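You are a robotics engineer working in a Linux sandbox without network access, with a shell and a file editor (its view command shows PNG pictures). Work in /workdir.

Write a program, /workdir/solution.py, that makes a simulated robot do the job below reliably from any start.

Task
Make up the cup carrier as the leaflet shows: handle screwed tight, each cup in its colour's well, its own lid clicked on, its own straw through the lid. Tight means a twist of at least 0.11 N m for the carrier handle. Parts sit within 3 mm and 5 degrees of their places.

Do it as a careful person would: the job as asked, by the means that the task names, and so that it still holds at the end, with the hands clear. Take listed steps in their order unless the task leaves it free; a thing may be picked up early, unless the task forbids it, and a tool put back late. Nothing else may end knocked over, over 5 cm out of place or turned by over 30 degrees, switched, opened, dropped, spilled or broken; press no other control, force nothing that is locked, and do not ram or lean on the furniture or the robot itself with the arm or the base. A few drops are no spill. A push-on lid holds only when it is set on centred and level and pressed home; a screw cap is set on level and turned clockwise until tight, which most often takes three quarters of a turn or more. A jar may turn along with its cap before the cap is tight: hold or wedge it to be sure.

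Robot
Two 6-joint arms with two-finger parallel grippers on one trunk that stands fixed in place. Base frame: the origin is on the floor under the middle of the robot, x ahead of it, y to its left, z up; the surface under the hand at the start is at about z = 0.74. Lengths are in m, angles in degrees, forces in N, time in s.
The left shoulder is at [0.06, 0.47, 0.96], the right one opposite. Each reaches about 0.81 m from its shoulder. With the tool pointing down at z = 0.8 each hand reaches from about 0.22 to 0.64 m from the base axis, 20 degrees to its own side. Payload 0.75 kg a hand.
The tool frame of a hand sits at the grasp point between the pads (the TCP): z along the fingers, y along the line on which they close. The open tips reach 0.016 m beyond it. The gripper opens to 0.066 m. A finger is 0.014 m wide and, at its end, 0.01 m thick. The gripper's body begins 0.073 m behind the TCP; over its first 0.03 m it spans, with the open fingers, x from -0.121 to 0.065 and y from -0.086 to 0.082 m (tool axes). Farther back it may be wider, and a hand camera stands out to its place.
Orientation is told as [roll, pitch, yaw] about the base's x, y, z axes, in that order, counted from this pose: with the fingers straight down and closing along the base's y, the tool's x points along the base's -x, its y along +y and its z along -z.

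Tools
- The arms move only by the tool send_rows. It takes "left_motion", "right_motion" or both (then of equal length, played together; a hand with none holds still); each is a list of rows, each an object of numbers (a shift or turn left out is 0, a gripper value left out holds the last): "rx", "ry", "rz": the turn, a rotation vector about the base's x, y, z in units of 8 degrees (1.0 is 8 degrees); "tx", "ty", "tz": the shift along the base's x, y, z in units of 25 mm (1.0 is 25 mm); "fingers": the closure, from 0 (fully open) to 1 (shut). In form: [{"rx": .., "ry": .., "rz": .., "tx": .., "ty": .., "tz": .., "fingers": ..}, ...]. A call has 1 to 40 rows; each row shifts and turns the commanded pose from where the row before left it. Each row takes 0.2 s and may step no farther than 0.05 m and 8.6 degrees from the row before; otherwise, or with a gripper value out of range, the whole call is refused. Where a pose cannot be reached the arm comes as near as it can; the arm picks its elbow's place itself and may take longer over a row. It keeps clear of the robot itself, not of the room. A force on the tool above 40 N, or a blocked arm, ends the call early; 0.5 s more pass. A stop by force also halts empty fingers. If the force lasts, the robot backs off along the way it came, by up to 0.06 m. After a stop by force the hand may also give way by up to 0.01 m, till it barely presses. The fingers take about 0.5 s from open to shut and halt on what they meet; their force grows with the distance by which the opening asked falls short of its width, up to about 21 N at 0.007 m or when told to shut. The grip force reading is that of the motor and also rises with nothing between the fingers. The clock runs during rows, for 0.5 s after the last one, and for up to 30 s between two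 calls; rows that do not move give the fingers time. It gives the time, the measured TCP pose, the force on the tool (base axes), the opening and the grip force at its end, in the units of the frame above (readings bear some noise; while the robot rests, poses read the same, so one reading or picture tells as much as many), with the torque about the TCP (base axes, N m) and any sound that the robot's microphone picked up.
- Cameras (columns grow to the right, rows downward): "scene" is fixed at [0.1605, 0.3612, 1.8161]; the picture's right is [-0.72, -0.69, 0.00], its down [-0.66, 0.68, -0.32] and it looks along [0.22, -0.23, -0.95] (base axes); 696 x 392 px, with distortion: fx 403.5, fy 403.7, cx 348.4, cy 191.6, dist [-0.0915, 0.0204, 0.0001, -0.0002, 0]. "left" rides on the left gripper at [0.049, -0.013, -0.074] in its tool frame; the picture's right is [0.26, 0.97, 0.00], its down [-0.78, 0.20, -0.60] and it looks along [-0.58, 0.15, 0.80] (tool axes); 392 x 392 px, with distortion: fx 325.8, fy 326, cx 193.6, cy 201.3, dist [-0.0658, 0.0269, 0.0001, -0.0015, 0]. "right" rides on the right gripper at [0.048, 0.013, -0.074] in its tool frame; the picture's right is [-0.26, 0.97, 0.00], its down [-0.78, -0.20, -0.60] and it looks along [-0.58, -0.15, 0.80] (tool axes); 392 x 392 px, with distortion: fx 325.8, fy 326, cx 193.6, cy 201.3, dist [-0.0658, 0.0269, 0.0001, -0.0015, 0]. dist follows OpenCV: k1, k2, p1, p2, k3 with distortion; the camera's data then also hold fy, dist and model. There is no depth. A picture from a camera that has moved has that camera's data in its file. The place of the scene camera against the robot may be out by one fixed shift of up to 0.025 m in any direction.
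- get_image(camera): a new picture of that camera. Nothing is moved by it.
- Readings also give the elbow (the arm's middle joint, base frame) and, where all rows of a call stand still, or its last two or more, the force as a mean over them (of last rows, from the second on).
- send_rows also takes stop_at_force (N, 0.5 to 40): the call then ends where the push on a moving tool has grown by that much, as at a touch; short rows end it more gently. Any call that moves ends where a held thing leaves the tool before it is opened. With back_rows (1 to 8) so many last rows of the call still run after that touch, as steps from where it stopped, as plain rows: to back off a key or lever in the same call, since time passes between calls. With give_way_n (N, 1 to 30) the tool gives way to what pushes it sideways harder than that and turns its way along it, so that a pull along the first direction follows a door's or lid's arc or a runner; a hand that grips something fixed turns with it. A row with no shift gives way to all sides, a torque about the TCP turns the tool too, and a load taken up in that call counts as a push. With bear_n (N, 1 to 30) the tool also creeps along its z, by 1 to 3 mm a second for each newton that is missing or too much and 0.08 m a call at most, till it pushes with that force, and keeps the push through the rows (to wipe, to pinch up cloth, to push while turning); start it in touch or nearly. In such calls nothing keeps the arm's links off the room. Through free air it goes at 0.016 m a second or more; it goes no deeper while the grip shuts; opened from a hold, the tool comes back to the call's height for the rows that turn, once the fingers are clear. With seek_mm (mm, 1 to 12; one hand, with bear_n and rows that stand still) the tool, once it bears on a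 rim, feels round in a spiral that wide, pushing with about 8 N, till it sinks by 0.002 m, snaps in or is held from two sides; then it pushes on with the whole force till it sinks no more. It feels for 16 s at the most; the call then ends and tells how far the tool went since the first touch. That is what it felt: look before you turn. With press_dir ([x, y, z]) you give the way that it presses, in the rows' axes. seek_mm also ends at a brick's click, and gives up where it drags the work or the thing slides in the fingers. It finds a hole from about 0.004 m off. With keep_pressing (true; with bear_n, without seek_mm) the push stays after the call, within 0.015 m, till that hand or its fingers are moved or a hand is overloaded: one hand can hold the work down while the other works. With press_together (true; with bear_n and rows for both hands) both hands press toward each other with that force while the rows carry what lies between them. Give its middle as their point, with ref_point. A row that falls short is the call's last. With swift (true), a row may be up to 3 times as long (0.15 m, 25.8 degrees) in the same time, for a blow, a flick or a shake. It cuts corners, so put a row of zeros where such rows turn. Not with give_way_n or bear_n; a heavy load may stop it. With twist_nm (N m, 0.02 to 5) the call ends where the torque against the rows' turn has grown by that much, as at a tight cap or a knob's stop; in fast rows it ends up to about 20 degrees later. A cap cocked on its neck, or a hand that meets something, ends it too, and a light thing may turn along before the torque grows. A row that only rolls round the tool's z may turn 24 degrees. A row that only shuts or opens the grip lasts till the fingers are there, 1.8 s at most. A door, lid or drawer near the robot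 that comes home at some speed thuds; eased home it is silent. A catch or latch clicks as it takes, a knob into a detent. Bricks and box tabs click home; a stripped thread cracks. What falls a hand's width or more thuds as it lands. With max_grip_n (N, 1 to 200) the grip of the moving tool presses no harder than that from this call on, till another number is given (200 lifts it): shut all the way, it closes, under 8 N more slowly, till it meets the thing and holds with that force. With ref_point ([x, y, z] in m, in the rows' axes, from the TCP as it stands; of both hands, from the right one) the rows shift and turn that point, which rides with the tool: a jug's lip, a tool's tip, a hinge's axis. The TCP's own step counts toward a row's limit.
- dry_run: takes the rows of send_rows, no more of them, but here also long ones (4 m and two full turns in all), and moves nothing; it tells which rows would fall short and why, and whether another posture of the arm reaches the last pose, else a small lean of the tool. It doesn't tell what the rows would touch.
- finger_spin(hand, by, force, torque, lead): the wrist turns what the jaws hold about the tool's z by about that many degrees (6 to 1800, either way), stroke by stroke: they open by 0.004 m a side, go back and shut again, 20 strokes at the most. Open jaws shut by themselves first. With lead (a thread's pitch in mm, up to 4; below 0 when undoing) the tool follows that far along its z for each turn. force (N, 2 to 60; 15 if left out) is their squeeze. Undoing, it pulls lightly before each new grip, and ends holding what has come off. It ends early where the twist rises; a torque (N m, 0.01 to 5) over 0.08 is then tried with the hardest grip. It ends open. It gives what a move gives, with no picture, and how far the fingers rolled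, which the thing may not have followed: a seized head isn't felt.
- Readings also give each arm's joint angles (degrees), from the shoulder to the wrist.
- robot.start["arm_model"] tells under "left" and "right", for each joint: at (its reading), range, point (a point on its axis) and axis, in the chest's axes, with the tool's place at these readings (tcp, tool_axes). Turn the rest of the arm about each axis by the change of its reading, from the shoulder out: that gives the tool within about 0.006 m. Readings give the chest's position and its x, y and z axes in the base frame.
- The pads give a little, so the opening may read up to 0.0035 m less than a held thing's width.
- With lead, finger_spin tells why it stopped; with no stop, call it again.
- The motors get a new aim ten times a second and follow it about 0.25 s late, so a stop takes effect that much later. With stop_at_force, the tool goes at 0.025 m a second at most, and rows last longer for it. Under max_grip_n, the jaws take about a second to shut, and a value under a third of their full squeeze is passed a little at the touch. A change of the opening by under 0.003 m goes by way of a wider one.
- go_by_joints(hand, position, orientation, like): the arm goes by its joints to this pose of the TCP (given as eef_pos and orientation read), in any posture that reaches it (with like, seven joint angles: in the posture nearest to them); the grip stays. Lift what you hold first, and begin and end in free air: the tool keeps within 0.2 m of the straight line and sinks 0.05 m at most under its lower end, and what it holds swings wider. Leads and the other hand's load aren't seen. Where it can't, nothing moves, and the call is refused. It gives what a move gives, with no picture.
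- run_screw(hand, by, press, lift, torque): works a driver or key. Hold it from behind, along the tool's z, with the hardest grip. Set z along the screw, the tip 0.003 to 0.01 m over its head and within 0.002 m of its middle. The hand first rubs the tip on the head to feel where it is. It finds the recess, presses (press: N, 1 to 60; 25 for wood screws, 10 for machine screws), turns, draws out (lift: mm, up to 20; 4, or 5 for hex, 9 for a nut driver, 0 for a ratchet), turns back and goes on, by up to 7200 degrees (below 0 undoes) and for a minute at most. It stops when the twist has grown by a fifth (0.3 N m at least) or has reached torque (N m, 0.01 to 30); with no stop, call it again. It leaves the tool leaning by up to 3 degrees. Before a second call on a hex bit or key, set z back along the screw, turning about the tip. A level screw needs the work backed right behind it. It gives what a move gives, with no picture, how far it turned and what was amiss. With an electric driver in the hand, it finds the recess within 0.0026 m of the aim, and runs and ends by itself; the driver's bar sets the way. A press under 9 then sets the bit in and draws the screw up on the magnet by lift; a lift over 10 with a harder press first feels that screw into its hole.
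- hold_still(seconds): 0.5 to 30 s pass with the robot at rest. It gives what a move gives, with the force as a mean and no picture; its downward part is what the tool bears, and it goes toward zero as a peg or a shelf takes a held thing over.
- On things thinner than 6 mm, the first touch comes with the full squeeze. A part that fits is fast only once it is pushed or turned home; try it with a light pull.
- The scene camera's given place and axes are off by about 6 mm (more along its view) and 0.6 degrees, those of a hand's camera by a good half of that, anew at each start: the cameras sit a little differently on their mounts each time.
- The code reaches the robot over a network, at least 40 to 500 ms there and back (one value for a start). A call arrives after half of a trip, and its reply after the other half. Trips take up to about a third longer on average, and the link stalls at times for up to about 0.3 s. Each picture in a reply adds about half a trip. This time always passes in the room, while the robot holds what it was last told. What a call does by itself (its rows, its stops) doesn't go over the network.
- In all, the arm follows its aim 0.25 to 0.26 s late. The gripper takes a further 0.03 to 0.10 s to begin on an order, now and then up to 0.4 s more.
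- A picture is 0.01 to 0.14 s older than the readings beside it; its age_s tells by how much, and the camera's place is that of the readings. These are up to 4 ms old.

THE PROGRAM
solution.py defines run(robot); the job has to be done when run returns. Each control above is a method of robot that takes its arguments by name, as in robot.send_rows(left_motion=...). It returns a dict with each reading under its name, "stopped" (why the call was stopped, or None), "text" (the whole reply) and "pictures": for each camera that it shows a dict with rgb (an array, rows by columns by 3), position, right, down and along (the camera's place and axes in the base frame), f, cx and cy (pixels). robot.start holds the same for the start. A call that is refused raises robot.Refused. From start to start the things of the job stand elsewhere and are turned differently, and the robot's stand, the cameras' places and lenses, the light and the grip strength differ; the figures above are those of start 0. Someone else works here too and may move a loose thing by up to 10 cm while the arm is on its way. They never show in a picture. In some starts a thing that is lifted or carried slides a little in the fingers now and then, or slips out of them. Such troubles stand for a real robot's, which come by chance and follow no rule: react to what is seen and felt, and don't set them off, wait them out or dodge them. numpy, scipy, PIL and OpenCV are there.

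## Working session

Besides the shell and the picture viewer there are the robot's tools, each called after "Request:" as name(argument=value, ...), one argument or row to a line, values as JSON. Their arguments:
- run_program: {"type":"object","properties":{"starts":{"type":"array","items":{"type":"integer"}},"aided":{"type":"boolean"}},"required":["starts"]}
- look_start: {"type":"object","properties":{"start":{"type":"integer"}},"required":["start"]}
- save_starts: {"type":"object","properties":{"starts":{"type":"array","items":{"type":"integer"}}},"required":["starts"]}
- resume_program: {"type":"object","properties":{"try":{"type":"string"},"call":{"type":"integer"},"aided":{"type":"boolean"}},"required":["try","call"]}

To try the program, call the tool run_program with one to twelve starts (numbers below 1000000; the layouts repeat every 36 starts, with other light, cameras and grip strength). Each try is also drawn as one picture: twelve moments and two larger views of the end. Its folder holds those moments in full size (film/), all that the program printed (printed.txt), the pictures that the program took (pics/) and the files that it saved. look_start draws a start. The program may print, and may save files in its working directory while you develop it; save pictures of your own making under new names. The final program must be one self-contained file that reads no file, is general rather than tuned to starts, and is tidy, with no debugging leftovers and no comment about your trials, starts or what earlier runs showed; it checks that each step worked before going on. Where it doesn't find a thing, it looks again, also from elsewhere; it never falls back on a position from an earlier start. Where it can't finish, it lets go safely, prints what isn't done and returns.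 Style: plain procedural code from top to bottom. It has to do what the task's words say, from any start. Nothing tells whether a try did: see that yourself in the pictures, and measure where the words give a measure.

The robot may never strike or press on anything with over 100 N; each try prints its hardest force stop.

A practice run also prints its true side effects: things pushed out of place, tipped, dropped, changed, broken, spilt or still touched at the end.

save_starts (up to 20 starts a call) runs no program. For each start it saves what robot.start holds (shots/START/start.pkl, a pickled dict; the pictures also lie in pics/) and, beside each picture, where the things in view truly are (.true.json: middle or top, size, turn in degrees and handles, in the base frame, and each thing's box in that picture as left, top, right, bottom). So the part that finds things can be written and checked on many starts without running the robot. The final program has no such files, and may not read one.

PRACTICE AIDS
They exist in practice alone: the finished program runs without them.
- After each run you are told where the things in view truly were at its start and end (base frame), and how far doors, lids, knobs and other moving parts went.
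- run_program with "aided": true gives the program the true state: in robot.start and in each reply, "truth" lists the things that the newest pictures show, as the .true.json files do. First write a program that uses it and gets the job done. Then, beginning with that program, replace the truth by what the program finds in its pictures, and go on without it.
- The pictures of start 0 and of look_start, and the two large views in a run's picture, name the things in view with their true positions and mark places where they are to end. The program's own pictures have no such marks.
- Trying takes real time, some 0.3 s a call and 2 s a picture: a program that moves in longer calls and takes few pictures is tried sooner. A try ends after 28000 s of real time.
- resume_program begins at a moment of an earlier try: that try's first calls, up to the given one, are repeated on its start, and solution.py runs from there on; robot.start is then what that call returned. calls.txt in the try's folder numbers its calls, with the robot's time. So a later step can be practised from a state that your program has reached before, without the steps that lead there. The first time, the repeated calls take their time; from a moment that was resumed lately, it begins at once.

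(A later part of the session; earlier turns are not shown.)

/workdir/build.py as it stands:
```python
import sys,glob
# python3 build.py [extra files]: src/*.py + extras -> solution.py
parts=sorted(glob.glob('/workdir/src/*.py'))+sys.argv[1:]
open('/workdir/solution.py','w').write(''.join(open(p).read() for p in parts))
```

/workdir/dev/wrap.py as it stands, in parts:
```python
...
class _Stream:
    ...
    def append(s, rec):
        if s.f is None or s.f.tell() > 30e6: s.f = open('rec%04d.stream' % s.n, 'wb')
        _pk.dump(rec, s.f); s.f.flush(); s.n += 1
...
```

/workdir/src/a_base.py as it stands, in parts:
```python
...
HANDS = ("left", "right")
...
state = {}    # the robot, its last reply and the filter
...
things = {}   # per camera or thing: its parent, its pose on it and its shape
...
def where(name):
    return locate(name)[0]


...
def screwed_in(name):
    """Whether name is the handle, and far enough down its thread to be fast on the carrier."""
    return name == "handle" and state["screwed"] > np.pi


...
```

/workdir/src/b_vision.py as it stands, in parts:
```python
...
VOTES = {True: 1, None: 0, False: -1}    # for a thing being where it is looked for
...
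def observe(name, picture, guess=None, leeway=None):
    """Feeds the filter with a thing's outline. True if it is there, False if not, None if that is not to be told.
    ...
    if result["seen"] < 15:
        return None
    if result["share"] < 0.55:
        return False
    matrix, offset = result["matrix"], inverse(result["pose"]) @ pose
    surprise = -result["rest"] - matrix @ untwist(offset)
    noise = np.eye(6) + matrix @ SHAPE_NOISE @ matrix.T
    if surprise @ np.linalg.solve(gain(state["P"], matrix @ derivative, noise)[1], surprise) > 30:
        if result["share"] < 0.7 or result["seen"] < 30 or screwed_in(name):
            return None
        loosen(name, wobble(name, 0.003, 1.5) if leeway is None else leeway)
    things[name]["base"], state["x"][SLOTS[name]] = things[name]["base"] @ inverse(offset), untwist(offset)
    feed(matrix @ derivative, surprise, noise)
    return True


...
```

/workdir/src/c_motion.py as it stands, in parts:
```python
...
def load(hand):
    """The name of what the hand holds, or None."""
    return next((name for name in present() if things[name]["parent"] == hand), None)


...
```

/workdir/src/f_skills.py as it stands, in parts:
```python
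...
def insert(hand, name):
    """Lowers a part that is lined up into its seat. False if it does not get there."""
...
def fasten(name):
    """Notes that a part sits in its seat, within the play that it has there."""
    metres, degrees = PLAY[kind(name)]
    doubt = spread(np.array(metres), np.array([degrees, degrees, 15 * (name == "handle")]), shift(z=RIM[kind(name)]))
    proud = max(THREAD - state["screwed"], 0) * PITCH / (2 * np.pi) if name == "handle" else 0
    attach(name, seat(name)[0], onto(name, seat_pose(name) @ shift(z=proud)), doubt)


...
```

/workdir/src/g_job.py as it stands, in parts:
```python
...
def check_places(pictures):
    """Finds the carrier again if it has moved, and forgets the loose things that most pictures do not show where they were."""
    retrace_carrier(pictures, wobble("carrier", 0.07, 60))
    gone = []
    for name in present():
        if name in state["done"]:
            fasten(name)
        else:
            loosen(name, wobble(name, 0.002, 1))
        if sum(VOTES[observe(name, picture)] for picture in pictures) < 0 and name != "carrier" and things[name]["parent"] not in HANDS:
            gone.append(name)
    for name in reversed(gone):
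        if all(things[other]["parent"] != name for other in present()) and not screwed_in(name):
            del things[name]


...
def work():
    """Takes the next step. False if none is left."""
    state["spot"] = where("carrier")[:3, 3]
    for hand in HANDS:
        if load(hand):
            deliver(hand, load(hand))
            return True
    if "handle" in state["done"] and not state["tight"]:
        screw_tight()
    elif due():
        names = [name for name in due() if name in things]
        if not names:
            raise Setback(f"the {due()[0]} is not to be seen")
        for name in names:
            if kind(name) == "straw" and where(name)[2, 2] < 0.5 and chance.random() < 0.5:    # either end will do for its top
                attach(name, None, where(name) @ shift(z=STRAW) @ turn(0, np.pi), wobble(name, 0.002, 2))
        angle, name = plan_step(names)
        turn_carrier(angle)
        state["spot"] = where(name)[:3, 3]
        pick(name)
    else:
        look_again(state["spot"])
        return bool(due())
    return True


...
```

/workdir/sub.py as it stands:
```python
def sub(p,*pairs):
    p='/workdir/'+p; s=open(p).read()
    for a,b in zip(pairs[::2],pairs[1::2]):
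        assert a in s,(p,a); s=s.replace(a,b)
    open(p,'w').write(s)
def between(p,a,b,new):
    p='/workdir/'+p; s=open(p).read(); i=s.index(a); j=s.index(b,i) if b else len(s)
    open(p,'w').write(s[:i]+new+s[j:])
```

View /workdir/v/a.png

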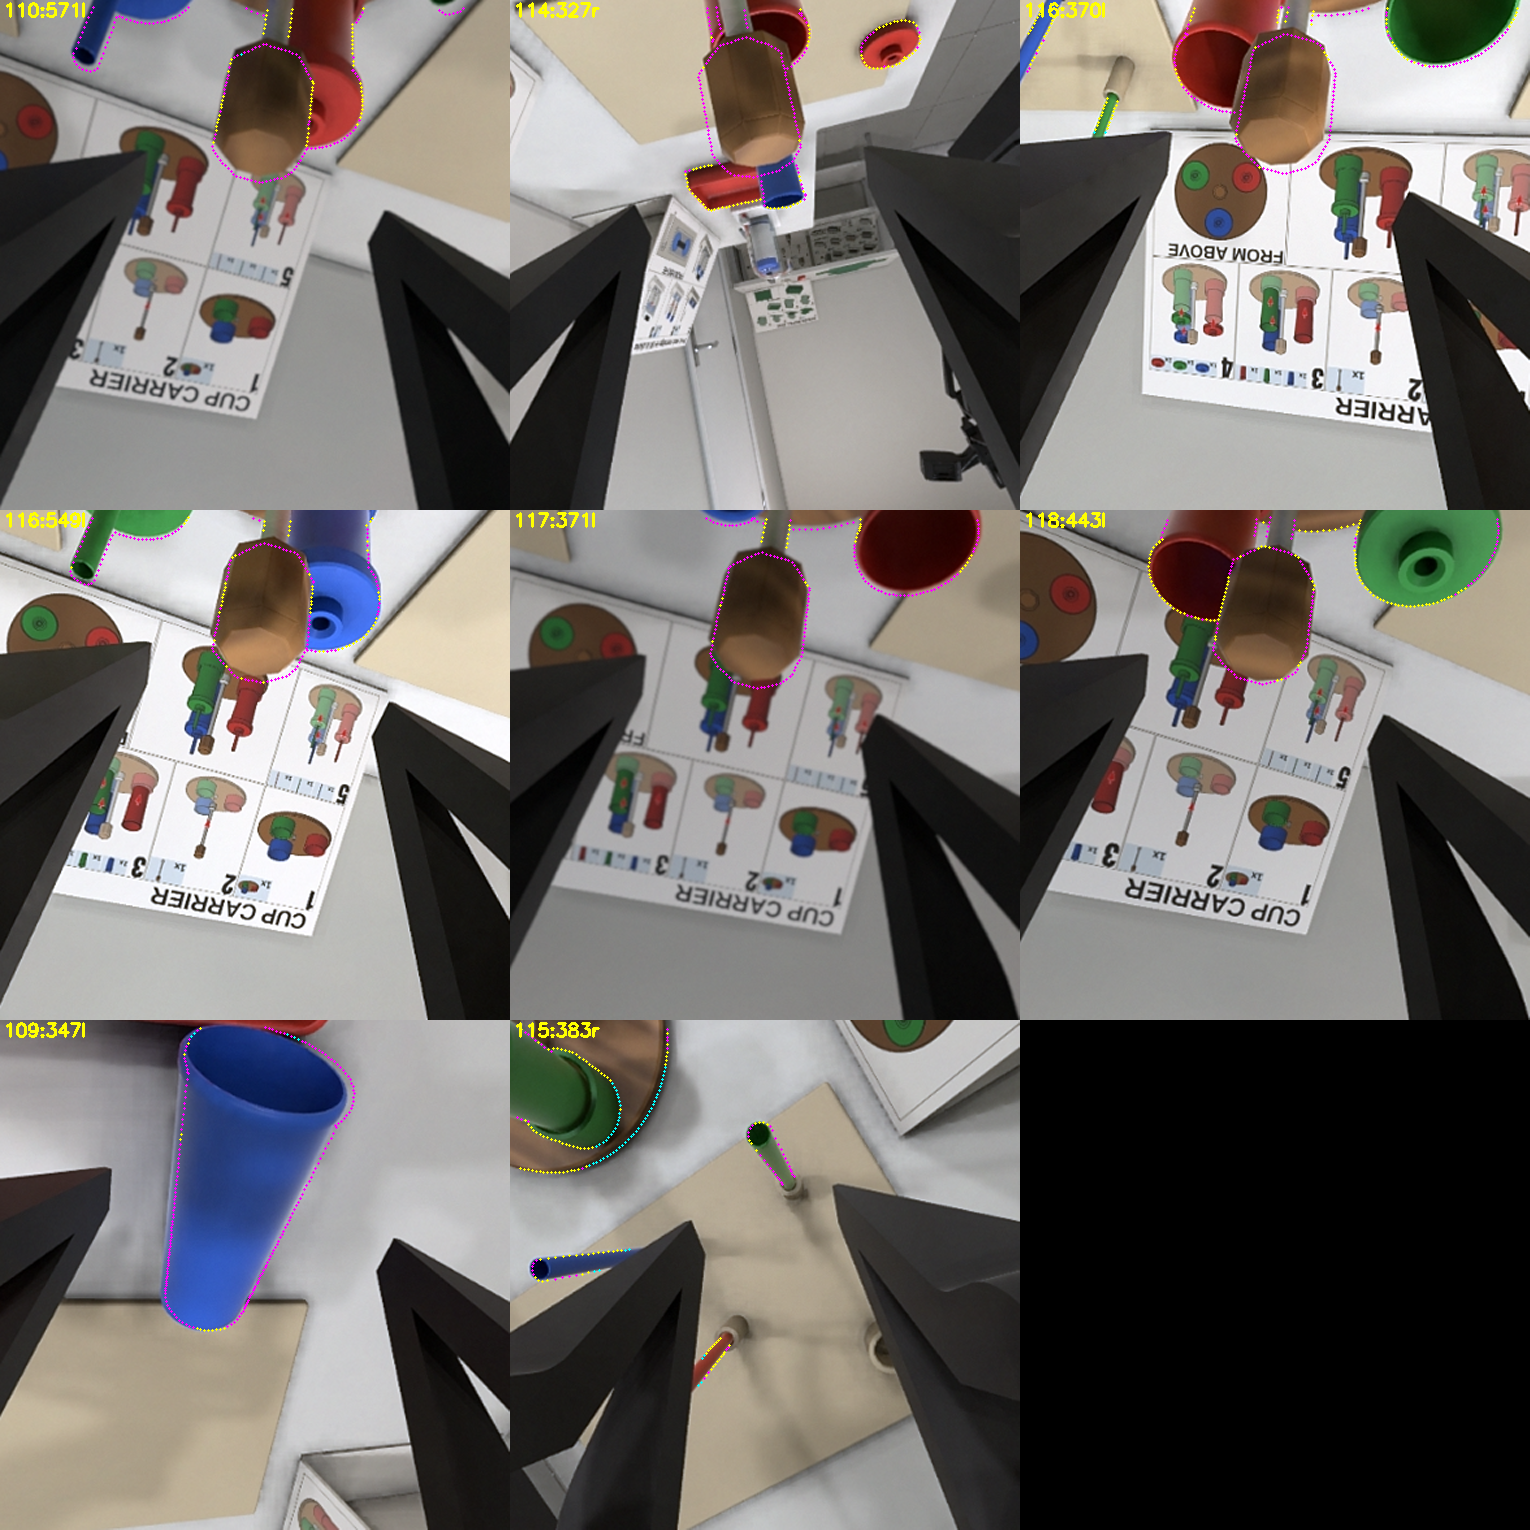

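```bash
cd /workdir && awk -F'[][ ]+' '$2>=600 && $2<=690' runs/032_start110/log.txt | grep -E "red straw|red lid|==" | cut -c1-170 | head -70
```

```text
[601 2743s]     obs right red straw True 1.00/63 [ 553.9 -227.9  836.8] err [13.9 -0.9  1.8] tilt 0.5/0 yaw -91.0 age 0
[603 2748s]     obs right red straw True 1.00/65 [ 553.5 -227.9  836.9] err [13.5 -0.9  1.9] tilt 0.3/0 yaw -91.0 age 0
[605 2754s] == close_on right red straw h160 t-45 gap 6.9 q [ 39.  26.  94. -55.  43. -91.]
[612 2796s]     obs left  red lid True 0.96/25 [512.3  -9.7 877.8] err [11.3  0.3  1.8] tilt 0.3/0 yaw -155.0 age 0
[612 2796s]     obs left  red straw True 0.98/89 [512.5  -9.2 996.7] err [12.5 -1.2  1.7] tilt 2.4/2 yaw -8.0 age 0
[614 2813s]     obs left  red lid True 0.87/47 [512.6  -9.6 877.8] err [11.6  0.4  1.8] tilt 0.5/0 yaw -155.0 age 0
[614 2814s]     obs left  red straw True 1.00/68 [511.2  -7.9 999. ] err [11.2  0.1  3. ] tilt 2.6/2 yaw -8.0 age 0
[619 2826s]     obs left  red lid True 0.87/47 [512.8  -9.8 877.8] err [11.8  0.2  1.8] tilt 0.5/0 yaw -155.0 age 0
[619 2826s]     obs left  red straw True 1.00/81 [512.   -8.7 985.7] err [11.  -0.7  2.7] tilt 0.4/0 yaw -8.0 age 0
[619 2827s] == hover red straw in red lid: [-0.  -0.6 31.3] tilt 0.3 q [ 39.  36.  47.  23.  61. 144.]
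[620 2832s] == lower 121.0: 121.5 red straw in red lid: [ 0.1 -1.1 13.5] tilt 0.2
[621 2835s]     obs left  red straw True 0.99/79 [511.5  -8.  968. ] err [11.5 -0.   3. ] tilt 0.5/0 yaw -8.0 age 0
[630 2868s]     obs left  red straw True 1.00/35 [513.8 -10.2 847.7] err [11.8 -1.2  1.7] tilt 0.6/0 yaw -8.0 age 0
[633 2882s]     obs left  red straw True 0.94/37 [513.9  -8.4 848.5] err [11.9  0.6  2.5] tilt 1.0/0 yaw -8.0 age 0
[635 2892s]     obs left  red straw True 0.98/44 [513.9  -8.6 848.4] err [11.9  0.4  2.4] tilt 0.9/0 yaw -8.0 age 0
[636 2894s]     obs left  red lid True 0.77/49 [512.7  -9.3 878.3] err [11.7 -0.3  2.3] tilt 0.5/0 yaw -156.0 age 0
[636 2894s]     obs left  red straw True 1.00/43 [513.9  -8.6 848.5] err [11.9  0.4  2.5] tilt 0.9/0 yaw -8.0 age 0
[636 2894s] == install DONE red straw in red lid: [  -2.3   -1.6 -106.3] tilt 1.0 | [513.9  -8.6 848.5] err [11.9  0.4  2.5] tilt 0.9/0 yaw -8.0 age 0
[650 2950s]     obs left  red lid True 0.95/21 [514.   -9.8 878. ] err [13.  -0.8  2. ] tilt 0.1/0 yaw -156.0 age 0
[650 2950s]     obs left  red lid True 0.91/35 [514.   -9.8 878.2] err [13.  -0.8  2.2] tilt 0.2/0 yaw -156.0 age 0
[650 2950s]     obs right red lid True 0.71/45 [513.9  -9.7 878.4] err [12.9 -0.7  2.4] tilt 0.2/0 yaw -156.0 age 0
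[650 2950s]     obs right red lid True 1.00/16 [513.9  -9.6 878.8] err [12.9 -0.6  2.8] tilt 0.3/0 yaw -156.0 age 0
[650 2950s]     obs left  red straw False 0.52/21 [514.   -9.6 847.3] err [12.  -0.6  1.3] tilt 0.3/0 yaw -8.0 age 0
[665 2998s]     obs left  red lid True 0.95/21 [514.5  -9.1 878.3] err [13.5 -0.1  2.3] tilt 0.1/0 yaw -156.0 age 0
[665 2998s]     obs left  red lid True 0.86/37 [514.5  -9.1 878.7] err [13.5 -0.1  2.7] tilt 0.1/0 yaw -156.0 age 0
[665 2998s]     obs right red lid True 0.72/47 [514.5  -9.2 878.7] err [13.5 -0.2  2.7] tilt 0.2/0 yaw -156.0 age 0
[665 2998s]     obs right red lid True 1.00/16 [514.5  -9.2 878.8] err [13.5 -0.2  2.8] tilt 0.2/0 yaw -156.0 age 0
[665 2999s]     obs right red lid True 1.00/16 [514.4  -8.9 878.8] err [13.4  0.1  2.8] tilt 0.3/0 yaw -156.0 age 0
[688 3089s]     obs left  red lid True 0.91/22 [515.1  -9.2 878.2] err [14.1 -0.2  2.2] tilt 0.4/0 yaw -156.0 age 0
[688 3089s]     obs left  red lid True 0.92/36 [515.   -9.  878.6] err [14.   0.   2.6] tilt 0.3/0 yaw -156.0 age 0
[688 3089s]     obs right red lid True 0.66/47 [514.9  -9.  878.7] err [13.9 -0.   2.7] tilt 0.3/0 yaw -156.0 age 0
[688 3089s]     obs right red lid True 1.00/16 [514.9  -9.  878.7] err [13.9 -0.   2.7] tilt 0.4/0 yaw -156.0 age 0
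[688 3089s]     obs right red lid True 1.00/15 [514.8  -8.9 878.7] err [13.8  0.1  2.7] tilt 0.4/0 yaw -156.0 age 0
[688 3089s]     obs left  red lid True 0.94/16 [514.9  -8.8 878.7] err [13.9  0.2  2.7] tilt 0.4/0 yaw -156.0 age 0
[688 3089s]     obs left  red lid True 0.93/15 [514.8  -8.8 878.6] err [13.8  0.2  2.6] tilt 0.4/0 yaw -156.0 age 0
[688 3089s]     obs left  red lid True 0.93/15 [514.8  -8.8 878.5] err [13.8  0.2  2.5] tilt 0.4/0 yaw -156.0 age 0
[688 3090s]     obs left  red lid True 0.94/16 [514.8  -8.8 878.4] err [13.8  0.2  2.4] tilt 0.4/0 yaw -156.0 age 0
[688 3090s]     obs left  red lid True 1.00/15 [514.8  -8.8 878.4] err [13.8  0.2  2.4] tilt 0.4/0 yaw -156.0 age 0
[688 3098s]    red lid red cup [514.9  -8.7 878.4] err [13.9  0.3  2.4] tilt 0.4/0 yaw -156.0 age 0
[688 3098s] == look_again missing ['red straw'] done 9
[688 3098s] == SETBACK in work the red straw is not to be seen
```

```bash
cd /workdir && cat > /tmp/e3.py <<'E'
import sys; sys.path.insert(0,'/workdir')
from sub import *
sub('src/b_vision.py',' or result["seen"] < 30 or screwed_in(name):',' or result["seen"] < 30:')
sub('src/g_job.py','''        if sum(VOTES[observe(name, picture)] for picture in pictures) < 0 and name != "carrier" and things[name]["parent"] not in HANDS:
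            gone.append(name)
''','''        votes = (name in state["done"]) + sum(VOTES[observe(name, picture)] for picture in pictures)
        if votes < 0 and name != "carrier" and things[name]["parent"] not in HANDS:
            gone.append(name)
''','''    state["spot"] = where("carrier")[:3, 3]
    for hand in HANDS:
        if load(hand):''','''    state["spot"] = where("carrier")[:3, 3]
    if screwed_in("handle"):
        fasten("handle")
    for hand in HANDS:
        if load(hand):''')
E
python3 /tmp/e3.py && python3 build.py && awk -F'[][ ]+' '$2>=60 && $2<=135' runs/032_start110/log.txt | grep -E "handle|==|STOP|HEARD" | cut -c1-170 | head -60
```

```text
[60 311s]     obs scene handle True 0.98/24 [ 599.5 -387.7  839.5] err [17.5 -4.7 -0.5] tilt 0.3/0 yaw -26.0 age 0
[60 320s]     obs right handle True 0.99/43 [ 603.4 -384.3  832.4] err [21.4 -1.3 -7.6] tilt 0.6/0 yaw -26.0 age 0
[60 320s]     obs right handle True 0.90/54 [ 598.2 -387.2  844.5] err [16.2 -4.2  4.5] tilt 0.4/0 yaw -26.0 age 0
[60 320s]     obs right handle True 0.93/39 [ 596.4 -387.2  845.7] err [14.4 -4.2  5.7] tilt 0.3/0 yaw -26.0 age 0
[60 321s]     obs right handle True 1.00/46 [ 595.6 -386.6  846.9] err [13.6 -3.6  6.9] tilt 0.5/0 yaw -26.0 age 0
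[60 321s]     obs right handle True 0.96/77 [ 596.5 -386.1  846.8] err [14.5 -3.1  6.8] tilt 0.6/0 yaw -26.0 age 0
[60 321s]     obs scene handle True 0.96/24 [ 596.6 -386.   846.6] err [14.6 -3.   6.6] tilt 0.6/0 yaw -26.0 age 0
[60 325s]    handle None [ 597.1 -385.7  843.1] err [15.1 -2.7  3.1] tilt 0.5/0 yaw -26.0 age 0
[60 325s] == survey missing []
[60 325s] == plan_step 0 handle
[63 348s]     obs right handle True 0.99/118 [ 596.2 -386.5  843.2] err [14.2 -3.5  3.2] tilt 0.4/0 yaw -26.0 age 0
[66 354s]     obs right handle True 0.99/138 [ 595.5 -385.8  843.2] err [13.5 -2.8  3.2] tilt 0.2/0 yaw -26.0 age 0
[68 359s] == close_on right handle h181 t-60 gap 29.1 q [ 28.  33.  89. -70.  64. -67.]
[69 363s] STOP stopped in row 7 (right hand): the held thing left the tool; the commanded pose is now the measured one
[69 363s] == SETBACK in pick the right arm was stopped: stopped in row 7 (right hand): the held thing left the tool; the commanded pose is now the measured one
[85 441s]    handle None [ 513.9 -303.9  760.8] err [10.9 -2.9  2.8] tilt 86.6/86 yaw 31.0 age 0
[85 441s] == look_again missing [] done 0
[85 442s] == plan_step 0 handle
[88 466s]     obs right handle True 0.95/84 [ 517.4 -303.9  758.5] err [14.4 -2.9  0.5] tilt 85.5/86 yaw 31.0 age 0
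[91 472s]     obs right handle True 0.90/104 [ 517.2 -303.5  759.1] err [14.2 -2.5  1.1] tilt 85.6/86 yaw 31.0 age 0
[96 493s] == close_on right handle h181 t-45 gap 30.8 q [ 46.  39. 102. -61.  50. 148.]
[99 502s] STOP stopped in row 9 (right hand): the held thing left the tool; the commanded pose is now the measured one
[99 502s] == SETBACK in install the right arm was stopped: stopped in row 9 (right hand): the held thing left the tool; the commanded pose is now the measured one
[115 596s]    handle None [ 515.4 -288.4  768.2] err [16.4  0.6  7.2] tilt 92.5/88 yaw 33.0 age 0
[115 596s] == look_again missing [] done 0
[115 596s] == plan_step 0 handle
[118 632s]     obs right handle True 0.99/99 [ 512.7 -291.6  764.2] err [13.7 -2.6  3.2] tilt 90.1/88 yaw 33.0 age 0
[121 639s]     obs right handle True 0.98/121 [ 512.8 -291.3  763.7] err [13.8 -2.3  2.7] tilt 89.3/88 yaw 33.0 age 0
[126 661s] == close_on right handle h181 t-60 gap 30.6 q [ 44.  37. 101. -49.  43. 138.]
[134 704s]     obs left  handle True 0.90/34 [480.7  37.9 880. ] err [12.7 -1.1  5. ] tilt 1.0/1 yaw -65.0 age 0
```

View /workdir/runs/032_start110/film.png

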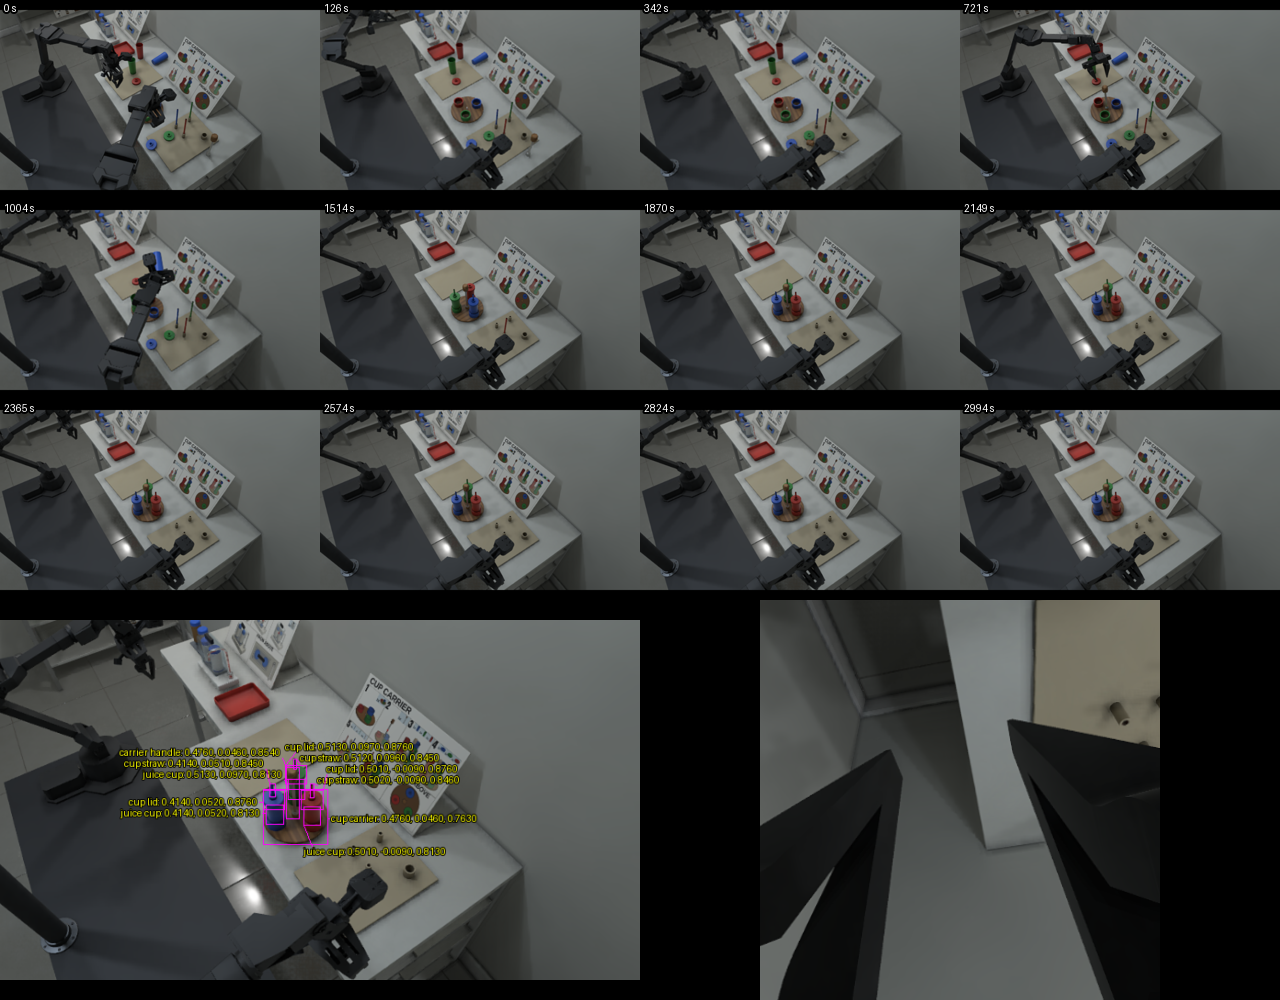

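```bash
cd /workdir && python3 build.py dev/wrap.py exp/x8.py && rm -f runs/031_*/rec*.stream runs/032_start{108,111,112,113,119,114,118}/rec*.stream
```

```text
(no output)
```

Request:
run_program(
  starts=[120,121,122,123,124,125,126,127,128,129,130,131],
  aided=true,
)

```text
start 120: the program ran to its end; ended at 1385 s after 502 calls; force stops 0; side effects: none; picture: runs/033_start120/film.png
truly, at the start (base frame, m): cup carrier middle [0.429, 0.232, 0.763], turned -84.0 degrees; juice cup middle [0.759, 0.49, 0.799], turned -12.0 degrees; cup straw middle [0.49, -0.025, 0.835], turned -91.0 degrees; juice cup middle [0.536, 0.428, 0.807], turned 18.0 degrees; cup straw middle [0.581, 0.039, 0.835], turned -91.0 degrees; juice cup middle [0.578, 0.577, 0.807], turned -53.0 degrees; cup straw middle [0.491, 0.045, 0.835], turned -91.0 degrees; carrier handle middle [0.441, 0.079, 0.848], turned -98.0 degrees; cup lid middle [0.362, 0.406, 0.759], turned 26.0 degrees; cup lid middle [0.561, -0.165, 0.756], turned -51.0 degrees; cup lid middle [0.378, -0.175, 0.755], turned 151.0 degrees; lid board middle [0.48, -0.03, 0.764], turned -91.0 degrees; cup board middle [0.486, 0.485, 0.744], turned -90.0 degrees
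truly, at the end (base frame, m): cup carrier middle [0.436, 0.236, 0.763], turned -163.0 degrees; juice cup middle [0.478, 0.281, 0.813], turned -95.0 degrees; cup straw middle [0.479, 0.282, 0.845], turned -121.0 degrees; juice cup middle [0.376, 0.251, 0.813], turned 83.0 degrees; cup straw middle [0.377, 0.252, 0.845], turned -36.0 degrees; juice cup middle [0.453, 0.177, 0.813], turned 7.0 degrees; cup straw middle [0.453, 0.178, 0.846], turned -48.0 degrees; carrier handle middle [0.436, 0.236, 0.854], turned -171.0 degrees; cup lid middle [0.478, 0.281, 0.876], turned 27.0 degrees; cup lid middle [0.376, 0.251, 0.876], turned -75.0 degrees; cup lid middle [0.453, 0.177, 0.876], turned -93.0 degrees; cup board middle [0.486, 0.485, 0.744], turned -90.0 degrees
The carrier is made up.

start 121: the program ran to its end; ended at 1354 s after 522 calls; force stops 0; side effects: none; picture: runs/033_start121/film.png
truly, at the start (base frame, m): cup carrier middle [0.435, 0.086, 0.763], turned -94.0 degrees; juice cup middle [0.522, 0.276, 0.807], turned 1.0 degrees; cup straw middle [0.491, -0.177, 0.835], turned -91.0 degrees; juice cup middle [0.431, 0.523, 0.763], turned -154.0 degrees; cup straw middle [0.582, -0.113, 0.835], turned -91.0 degrees; juice cup middle [0.768, 0.337, 0.799], turned 128.0 degrees; cup straw middle [0.492, -0.107, 0.835], turned -91.0 degrees; carrier handle middle [0.577, -0.291, 0.848], turned -171.0 degrees; cup lid middle [0.338, 0.332, 0.759], turned -13.0 degrees; cup lid middle [0.548, -0.209, 0.759], turned 120.0 degrees; cup lid middle [0.414, -0.226, 0.759], turned 69.0 degrees; cup board middle [0.482, 0.344, 0.744], turned -88.0 degrees; lid board middle [0.481, -0.182, 0.764], turned -91.0 degrees; carrier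 leaflet middle [0.764, 0.054, 0.873], turned -91.0 degrees
truly, at the end (base frame, m): cup carrier middle [0.44, 0.091, 0.763], turned 166.0 degrees; juice cup middle [0.499, 0.109, 0.813], turned -92.0 degrees; cup straw middle [0.5, 0.108, 0.846], turned 87.0 degrees; juice cup middle [0.394, 0.135, 0.813], turned 92.0 degrees; cup straw middle [0.393, 0.135, 0.846], turned 171.0 degrees; juice cup middle [0.425, 0.03, 0.813], turned 170.0 degrees; cup straw middle [0.424, 0.029, 0.846], turned -52.0 degrees; carrier handle middle [0.44, 0.091, 0.854], turned 24.0 degrees; cup lid middle [0.499, 0.109, 0.876], turned 112.0 degrees; cup lid middle [0.394, 0.135, 0.876], turned -110.0 degrees; cup lid middle [0.425, 0.03, 0.876], turned -138.0 degrees; cup board middle [0.482, 0.344, 0.744], turned -88.0 degrees
The carrier is made up.

start 122: the program ran to its end; ended at 1795 s after 806 calls; force stops 0; side effects: none; picture: runs/033_start122/film.png
truly, at the start (base frame, m): cup carrier middle [0.588, 0.027, 0.763], turned 172.0 degrees; juice cup middle [0.655, 0.483, 0.778], turned -173.0 degrees; cup straw middle [0.539, -0.229, 0.835], turned -86.0 degrees; juice cup middle [0.558, 0.19, 0.807], turned -74.0 degrees; cup straw middle [0.625, -0.158, 0.835], turned -86.0 degrees; juice cup middle [0.644, 0.229, 0.807], turned 96.0 degrees; cup straw middle [0.535, -0.159, 0.835], turned -86.0 degrees; carrier handle middle [0.561, -0.34, 0.848], turned 120.0 degrees; cup lid middle [0.42, 0.264, 0.759], turned 131.0 degrees; cup lid middle [0.388, -0.16, 0.759], turned -154.0 degrees; cup lid middle [0.469, -0.336, 0.759], turned 99.0 degrees; lid board middle [0.53, -0.235, 0.764], turned -86.0 degrees; fresh cartridge middle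 [0.59, 0.818, 0.825], turned -90.0 degrees; filter hood middle [0.59, 0.855, 0.839], turned -90.0 degrees; scrap tray middle [0.585, 0.61, 0.755], turned -90.0 degrees; fresh cartridge middle [0.59, 0.892, 0.825], turned -90.0 degrees
truly, at the end (base frame, m): cup carrier middle [0.594, 0.033, 0.763], turned -79.0 degrees; juice cup middle [0.552, 0.078, 0.813], turned 64.0 degrees; cup straw middle [0.553, 0.078, 0.846], turned 149.0 degrees; juice cup middle [0.575, -0.027, 0.813], turned 39.0 degrees; cup straw middle [0.574, -0.028, 0.846], turned -76.0 degrees; juice cup middle [0.656, 0.046, 0.813], turned -60.0 degrees; cup straw middle [0.657, 0.046, 0.845], turned 125.0 degrees; carrier handle middle [0.594, 0.033, 0.854], turned -82.0 degrees; cup lid middle [0.552, 0.078, 0.876], turned -9.0 degrees; cup lid middle [0.575, -0.027, 0.876], turned 130.0 degrees; cup lid middle [0.656, 0.046, 0.876], turned 179.0 degrees
The carrier is made up.

start 123: the program ran to its end; ended at 1251 s after 492 calls; force stops 0; side effects: none; picture: runs/033_start123/film.png
truly, at the start (base frame, m): cup carrier middle [0.444, 0.172, 0.763], turned -96.0 degrees; juice cup middle [0.491, 0.388, 0.807], turned -163.0 degrees; cup straw middle [0.434, -0.069, 0.835], turned -89.0 degrees; juice cup middle [0.462, 0.633, 0.778], turned -172.0 degrees; cup straw middle [0.523, -0.003, 0.835], turned -89.0 degrees; juice cup middle [0.711, 0.491, 0.799], turned 69.0 degrees; cup straw middle [0.433, 0.001, 0.835], turned -89.0 degrees; carrier handle middle [0.396, -0.036, 0.848], turned 7.0 degrees; cup lid middle [0.314, 0.418, 0.759], turned 11.0 degrees; cup lid middle [0.561, -0.213, 0.756], turned -120.0 degrees; cup lid middle [0.292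, -0.208, 0.757], turned -29.0 degrees; lid board middle [0.425, -0.075, 0.764], turned -89.0 degrees; cup board middle [0.408, 0.456, 0.744], turned -87.0 degrees; carrier leaflet middle [0.712, 0.196, 0.873], turned -88.0 degrees
truly, at the end (base frame, m): cup carrier middle [0.446, 0.174, 0.763], turned 140.0 degrees; juice cup middle [0.507, 0.162, 0.813], turned 58.0 degrees; cup straw middle [0.507, 0.163, 0.845], turned -161.0 degrees; juice cup middle [0.425, 0.233, 0.813], turned 23.0 degrees; cup straw middle [0.425, 0.232, 0.845], turned -169.0 degrees; juice cup middle [0.406, 0.126, 0.813], turned -138.0 degrees; cup straw middle [0.407, 0.126, 0.845], turned -72.0 degrees; carrier handle middle [0.446, 0.174, 0.854], turned -47.0 degrees; cup lid middle [0.507, 0.162, 0.876], turned 9.0 degrees; cup lid middle [0.425, 0.233, 0.876], turned -138.0 degrees; cup lid middle [0.406, 0.126, 0.876], turned 123.0 degrees; cup board middle [0.408, 0.456, 0.744], turned -87.0 degrees
The carrier is made up.

start 124: the program ran to its end; ended at 1653 s after 637 calls; force stops 0; side effects: none; picture: runs/033_start124/film.png
truly, at the start (base frame, m): cup carrier middle [0.447, -0.019, 0.763], turned -87.0 degrees; juice cup middle [0.485, 0.215, 0.807], turned 12.0 degrees; cup straw middle [0.486, -0.278, 0.835], turned -96.0 degrees; juice cup middle [0.704, 0.316, 0.799], turned 87.0 degrees; cup straw middle [0.583, -0.223, 0.835], turned -96.0 degrees; juice cup middle [0.619, 0.371, 0.799], turned -112.0 degrees; cup straw middle [0.494, -0.209, 0.835], turned -96.0 degrees; carrier handle middle [0.531, -0.253, 0.848], turned -80.0 degrees; cup lid middle [0.36, 0.329, 0.759], turned 54.0 degrees; cup lid middle [0.522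, -0.4, 0.759], turned -43.0 degrees; cup lid middle [0.596, -0.3, 0.759], turned 83.0 degrees; cup board middle [0.473, 0.248, 0.744], turned -97.0 degrees; lid board middle [0.476, -0.282, 0.764], turned -96.0 degrees; carrier leaflet middle [0.767, 0.007, 0.873], turned -89.0 degrees
truly, at the end (base frame, m): cup carrier middle [0.445, -0.018, 0.763], turned -163.0 degrees; juice cup middle [0.488, 0.028, 0.813], turned -84.0 degrees; cup straw middle [0.488, 0.029, 0.846], turned 128.0 degrees; juice cup middle [0.383, -0.004, 0.813], turned -6.0 degrees; cup straw middle [0.383, -0.005, 0.845], turned 168.0 degrees; juice cup middle [0.464, -0.078, 0.813], turned -58.0 degrees; cup straw middle [0.464, -0.078, 0.845], turned -76.0 degrees; carrier handle middle [0.445, -0.018, 0.854], turned -152.0 degrees; cup lid middle [0.488, 0.028, 0.876], turned 124.0 degrees; cup lid middle [0.383, -0.004, 0.876], turned 175.0 degrees; cup lid middle [0.464, -0.078, 0.876], turned 55.0 degrees; lid board middle [0.476, -0.282, 0.764], turned -96.0 degrees; scrap tray middle [0.535, 0.56, 0.755], turned -90.0 degrees
Setback: the blue lid is not where it was
The carrier is made up.

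start 125: the program ran to its end; ended at 1371 s after 498 calls; force stops 0; side effects: carrier green straw is still touched; picture: runs/033_start125/film.png
truly, at the start (base frame, m): cup carrier middle [0.504, 0.067, 0.763], turned -98.0 degrees; juice cup middle [0.456, 0.43, 0.807], turned -41.0 degrees; cup straw middle [0.535, -0.18, 0.835], turned -90.0 degrees; juice cup middle [0.554, 0.284, 0.807], turned -87.0 degrees; cup straw middle [0.625, -0.115, 0.835], turned -90.0 degrees; juice cup middle [0.619, 0.524, 0.763], turned -176.0 degrees; cup straw middle [0.535, -0.11, 0.835], turned -90.0 degrees; carrier handle middle [0.728, -0.247, 0.84], turned 74.0 degrees; cup lid middle [0.371, 0.259, 0.759], turned 112.0 degrees; cup lid middle [0.561, -0.321, 0.756], turned 79.0 degrees; cup lid middle [0.427, -0.204, 0.759], turned 40.0 degrees
truly, at the end (base frame, m): cup carrier middle [0.511, 0.073, 0.763], turned -68.0 degrees; juice cup middle [0.461, 0.113, 0.813], turned 57.0 degrees; cup straw middle [0.535, -0.18, 0.835], turned -90.0 degrees; juice cup middle [0.502, 0.011, 0.813], turned -24.0 degrees; cup straw middle [0.501, 0.011, 0.976], turned -73.0 degrees; juice cup middle [0.569, 0.096, 0.813], turned -81.0 degrees; cup straw middle [0.535, -0.11, 0.835], turned -90.0 degrees; carrier handle middle [0.511, 0.073, 0.854], turned 119.0 degrees; cup lid middle [0.461, 0.113, 0.876], turned -145.0 degrees; cup lid middle [0.502, 0.011, 0.876], turned -179.0 degrees; cup lid middle [0.569, 0.096, 0.876], turned 151.0 degrees; lid board middle [0.525, -0.185, 0.764], turned -90.0 degrees; carrier leaflet middle [0.812, 0.186, 0.873], turned -88.0 degrees
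Setback: something is in the way of the right hand
Setback: the right arm cannot reach
Setback: the right arm cannot reach
Setback: the right arm cannot reach
Setback: the right arm cannot reach
Setback: the right arm cannot reach
Setback: the right arm cannot reach
Setback: the right arm cannot reach
While leaving: the right arm cannot reach
Not done: red straw, green straw, blue straw

start 126: the program ran to its end; ended at 1298 s after 475 calls; force stops 0; side effects: none; picture: runs/033_start126/film.png
truly, at the start (base frame, m): cup carrier middle [0.442, 0.193, 0.763], turned -99.0 degrees; juice cup middle [0.399, 0.635, 0.778], turned -26.0 degrees; cup straw middle [0.426, -0.074, 0.835], turned -92.0 degrees; juice cup middle [0.657, 0.453, 0.763], turned -78.0 degrees; cup straw middle [0.518, -0.012, 0.835], turned -92.0 degrees; juice cup middle [0.502, 0.553, 0.807], turned 97.0 degrees; cup straw middle [0.428, -0.004, 0.835], turned -92.0 degrees; carrier handle middle [0.411, -0.163, 0.848], turned 157.0 degrees; cup lid middle [0.295, 0.372, 0.759], turned -61.0 degrees; cup lid middle [0.579, -0.099, 0.758], turned -27.0 degrees; cup lid middle [0.281, -0.088, 0.759], turned 12.0 degrees; cup board middle [0.417, 0.443, 0.744], turned -91.0 degrees
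truly, at the end (base frame, m): cup carrier middle [0.425, 0.193, 0.763], turned -116.0 degrees; juice cup middle [0.419, 0.255, 0.813], turned 89.0 degrees; cup straw middle [0.42, 0.256, 0.846], turned -155.0 degrees; juice cup middle [0.375, 0.158, 0.813], turned 2.0 degrees; cup straw middle [0.375, 0.157, 0.845], turned -48.0 degrees; juice cup middle [0.48, 0.166, 0.813], turned 4.0 degrees; cup straw middle [0.48, 0.167, 0.845], turned 161.0 degrees; carrier handle middle [0.425, 0.193, 0.854], turned -143.0 degrees; cup lid middle [0.419, 0.255, 0.876], turned 86.0 degrees; cup lid middle [0.375, 0.158, 0.876], turned 25.0 degrees; cup lid middle [0.48, 0.166, 0.876], turned -7.0 degrees; cup board middle [0.417, 0.443, 0.744], turned -91.0 degrees
The carrier is made up.

start 127: the program ran to its end; ended at 1544 s after 656 calls; force stops 0; side effects: none; picture: runs/033_start127/film.png
truly, at the start (base frame, m): cup carrier middle [0.439, 0.013, 0.763], turned -94.0 degrees; juice cup middle [0.533, 0.235, 0.807], turned -89.0 degrees; cup straw middle [0.485, -0.28, 0.835], turned -90.0 degrees; juice cup middle [0.708, 0.343, 0.763], turned -88.0 degrees; cup straw middle [0.575, -0.215, 0.835], turned -90.0 degrees; juice cup middle [0.514, 0.375, 0.807], turned 157.0 degrees; cup straw middle [0.485, -0.21, 0.835], turned -90.0 degrees; carrier handle middle [0.69, -0.291, 0.84], turned -97.0 degrees; cup lid middle [0.357, 0.217, 0.759], turned -23.0 degrees; cup lid middle [0.407, -0.24, 0.759], turned -95.0 degrees; cup lid middle [0.332, -0.32, 0.759], turned -174.0 degrees; lid board middle [0.475, -0.285, 0.764], turned -90.0 degrees; cup board middle [0.478, 0.26, 0.744], turned -89.0 degrees
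truly, at the end (base frame, m): cup carrier middle [0.445, 0.017, 0.763], turned -115.0 degrees; juice cup middle [0.44, 0.08, 0.813], turned -162.0 degrees; cup straw middle [0.44, 0.079, 0.846], turned 143.0 degrees; juice cup middle [0.394, -0.019, 0.813], turned -84.0 degrees; cup straw middle [0.395, -0.02, 0.846], turned 163.0 degrees; juice cup middle [0.501, -0.008, 0.813], turned -24.0 degrees; cup straw middle [0.501, -0.009, 0.845], turned -110.0 degrees; carrier handle middle [0.445, 0.017, 0.854], turned -77.0 degrees; cup lid middle [0.44, 0.08, 0.876], turned 44.0 degrees; cup lid middle [0.394, -0.019, 0.876], turned 78.0 degrees; cup lid middle [0.5, -0.008, 0.876], turned 130.0 degrees; lid board middle [0.475, -0.285, 0.764], turned -90.0 degrees; scrap tray middle [0.535, 0.56, 0.755], turned -90.0 degrees
The carrier is made up.

start 128: the program ran to its end; ended at 1541 s after 569 calls; force stops 0; side effects: none; picture: runs/033_start128/film.png
truly, at the start (base frame, m): cup carrier middle [0.483, 0.096, 0.763], turned -79.0 degrees; juice cup middle [0.479, 0.437, 0.807], turned -117.0 degrees; cup straw middle [0.488, -0.175, 0.835], turned -92.0 degrees; juice cup middle [0.697, 0.363, 0.799], turned 128.0 degrees; cup straw middle [0.58, -0.113, 0.835], turned -92.0 degrees; juice cup middle [0.509, 0.33, 0.807], turned -163.0 degrees; cup straw middle [0.491, -0.105, 0.835], turned -92.0 degrees; carrier handle middle [0.518, -0.237, 0.848], turned 35.0 degrees; cup lid middle [0.389, 0.268, 0.759], turned 70.0 degrees; cup lid middle [0.346, -0.116, 0.759], turned -115.0 degrees; cup lid middle [0.577, -0.333, 0.751], turned 3.0 degrees; lid board middle [0.478, -0.18, 0.764], turned -92.0 degrees; cup board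 middle [0.473, 0.354, 0.744], turned -90.0 degrees
truly, at the end (base frame, m): cup carrier middle [0.488, 0.101, 0.763], turned -56.0 degrees; juice cup middle [0.431, 0.128, 0.813], turned 71.0 degrees; cup straw middle [0.43, 0.128, 0.845], turned 173.0 degrees; juice cup middle [0.493, 0.038, 0.813], turned -134.0 degrees; cup straw middle [0.494, 0.038, 0.846], turned -16.0 degrees; juice cup middle [0.539, 0.135, 0.813], turned 65.0 degrees; cup straw middle [0.54, 0.136, 0.845], turned -127.0 degrees; carrier handle middle [0.488, 0.101, 0.854], turned 156.0 degrees; cup lid middle [0.431, 0.128, 0.876], turned 143.0 degrees; cup lid middle [0.493, 0.038, 0.876], turned 69.0 degrees; cup lid middle [0.539, 0.135, 0.876], turned -97.0 degrees; cup board middle [0.473, 0.354, 0.744], turned -90.0 degrees
The carrier is made up.

start 129: the program ran to its end; ended at 1589 s after 679 calls; force stops 0; side effects: none; picture: runs/033_start129/film.png
truly, at the start (base frame, m): cup carrier middle [0.506, -0.034, 0.763], turned -94.0 degrees; juice cup middle [0.627, 0.332, 0.807], turned 172.0 degrees; cup straw middle [0.485, -0.28, 0.835], turned -90.0 degrees; juice cup middle [0.44, 0.162, 0.807], turned -84.0 degrees; cup straw middle [0.575, -0.215, 0.835], turned -90.0 degrees; juice cup middle [0.613, 0.254, 0.807], turned -180.0 degrees; cup straw middle [0.485, -0.21, 0.835], turned -90.0 degrees; carrier handle middle [0.507, -0.349, 0.848], turned 104.0 degrees; cup lid middle [0.382, 0.34, 0.759], turned -145.0 degrees; cup lid middle [0.422, -0.201, 0.759], turned -159.0 degrees; cup lid middle [0.338, -0.418, 0.756], turned 8.0 degrees; lid board middle [0.475, -0.285, 0.764], turned -90.0 degrees; cup board middle [0.466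, 0.241, 0.744], turned -97.0 degrees
truly, at the end (base frame, m): cup carrier middle [0.506, -0.028, 0.763], turned -123.0 degrees; juice cup middle [0.508, 0.035, 0.813], turned 173.0 degrees; cup straw middle [0.509, 0.035, 0.845], turned 134.0 degrees; juice cup middle [0.45, -0.056, 0.813], turned 24.0 degrees; cup straw middle [0.45, -0.057, 0.846], turned -131.0 degrees; juice cup middle [0.559, -0.061, 0.813], turned 16.0 degrees; cup straw middle [0.56, -0.061, 0.846], turned -120.0 degrees; carrier handle middle [0.506, -0.028, 0.854], turned 154.0 degrees; cup lid middle [0.508, 0.035, 0.876], turned -75.0 degrees; cup lid middle [0.45, -0.056, 0.876], turned -97.0 degrees; cup lid middle [0.559, -0.061, 0.876], turned 26.0 degrees; lid board middle [0.475, -0.285, 0.764], turned -90.0 degrees; scrap tray middle [0.535, 0.56, 0.755], turned -90.0 degrees
The carrier is made up.

start 130: the program ran to its end; ended at 1892 s after 691 calls; force stops 0; side effects: none; picture: runs/033_start130/film.png
truly, at the start (base frame, m): cup carrier middle [0.452, 0.023, 0.763], turned -96.0 degrees; juice cup middle [0.614, 0.272, 0.799], turned -85.0 degrees; cup straw middle [0.435, -0.23, 0.835], turned -90.0 degrees; juice cup middle [0.442, 0.321, 0.807], turned -132.0 degrees; cup straw middle [0.525, -0.165, 0.835], turned -90.0 degrees; juice cup middle [0.653, 0.354, 0.799], turned -43.0 degrees; cup straw middle [0.435, -0.16, 0.835], turned -90.0 degrees; carrier handle middle [0.484, -0.187, 0.848], turned -33.0 degrees; cup lid middle [0.276, 0.31, 0.759], turned 47.0 degrees; cup lid middle [0.341, -0.262, 0.759], turned 11.0 degrees; cup lid middle [0.447, -0.322, 0.759], turned -91.0 degrees; lid board middle [0.425, -0.235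, 0.764], turned -90.0 degrees; cup board middle [0.429, 0.282, 0.744], turned -90.0 degrees
truly, at the end (base frame, m): cup carrier middle [0.451, 0.029, 0.763], turned -140.0 degrees; juice cup middle [0.473, 0.088, 0.813], turned -147.0 degrees; cup straw middle [0.472, 0.088, 0.846], turned 55.0 degrees; juice cup middle [0.389, 0.018, 0.813], turned 79.0 degrees; cup straw middle [0.388, 0.019, 0.846], turned -94.0 degrees; juice cup middle [0.492, -0.018, 0.813], turned 65.0 degrees; cup straw middle [0.491, -0.018, 0.845], turned 18.0 degrees; carrier handle middle [0.451, 0.029, 0.854], turned 17.0 degrees; cup lid middle [0.473, 0.088, 0.876], turned -166.0 degrees; cup lid middle [0.389, 0.018, 0.876], turned -146.0 degrees; cup lid middle [0.492, -0.018, 0.876], turned -85.0 degrees; scrap tray middle [0.485, 0.61, 0.755], turned -90.0 degrees; cup board middle [0.429, 0.282, 0.744], turned -90.0 degrees; lid board middle [0.425, -0.235, 0.764], turned -90.0 degrees
Setback: the handle is not where it should be
Setback: the left arm was stopped: stopped in row 16 (left hand): the held thing left the tool; the commanded pose is now the measured one
Setback: the green lid is not where it was
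The carrier is made up.

start 131: the program ran to its end; ended at 1412 s after 603 calls; force stops 0; side effects: none; picture: runs/033_start131/film.png
truly, at the start (base frame, m): cup carrier middle [0.46, -0.02, 0.763], turned -90.0 degrees; juice cup middle [0.597, 0.168, 0.807], turned 34.0 degrees; cup straw middle [0.489, -0.267, 0.835], turned -88.0 degrees; juice cup middle [0.484, 0.271, 0.807], turned -28.0 degrees; cup straw middle [0.577, -0.198, 0.835], turned -88.0 degrees; juice cup middle [0.683, 0.231, 0.764], turned 84.0 degrees; cup straw middle [0.487, -0.197, 0.835], turned -88.0 degrees; carrier handle middle [0.581, -0.155, 0.848], turned -128.0 degrees; cup lid middle [0.466, 0.367, 0.756], turned -165.0 degrees; cup lid middle [0.43, -0.234, 0.759], turned 111.0 degrees; cup lid middle [0.518, -0.321, 0.759], turned 88.0 degrees; cup board middle [0.462, 0.232, 0.744], turned -94.0 degrees; lid board middle [0.48, -0.272, 0.764], turned -88.0 degrees; carrier leaflet middle [0.76, -0.006, 0.873], turned -91.0 degrees
truly, at the end (base frame, m): cup carrier middle [0.455, -0.015, 0.763], turned 75.0 degrees; juice cup middle [0.471, -0.075, 0.813], turned 171.0 degrees; cup straw middle [0.471, -0.076, 0.845], turned 5.0 degrees; juice cup middle [0.498, 0.029, 0.813], turned -93.0 degrees; cup straw middle [0.497, 0.03, 0.846], turned 82.0 degrees; juice cup middle [0.393, 0.001, 0.813], turned 78.0 degrees; cup straw middle [0.394, 0.001, 0.845], turned -121.0 degrees; carrier handle middle [0.455, -0.015, 0.854], turned 52.0 degrees; cup lid middle [0.471, -0.075, 0.876], turned -138.0 degrees; cup lid middle [0.498, 0.029, 0.876], turned 25.0 degrees; cup lid middle [0.393, 0.001, 0.876], turned -65.0 degrees; lid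 board middle [0.48, -0.272, 0.764], turned -88.0 degrees; scrap tray middle [0.535, 0.56, 0.755], turned -90.0 degrees
The carrier is made up.
```

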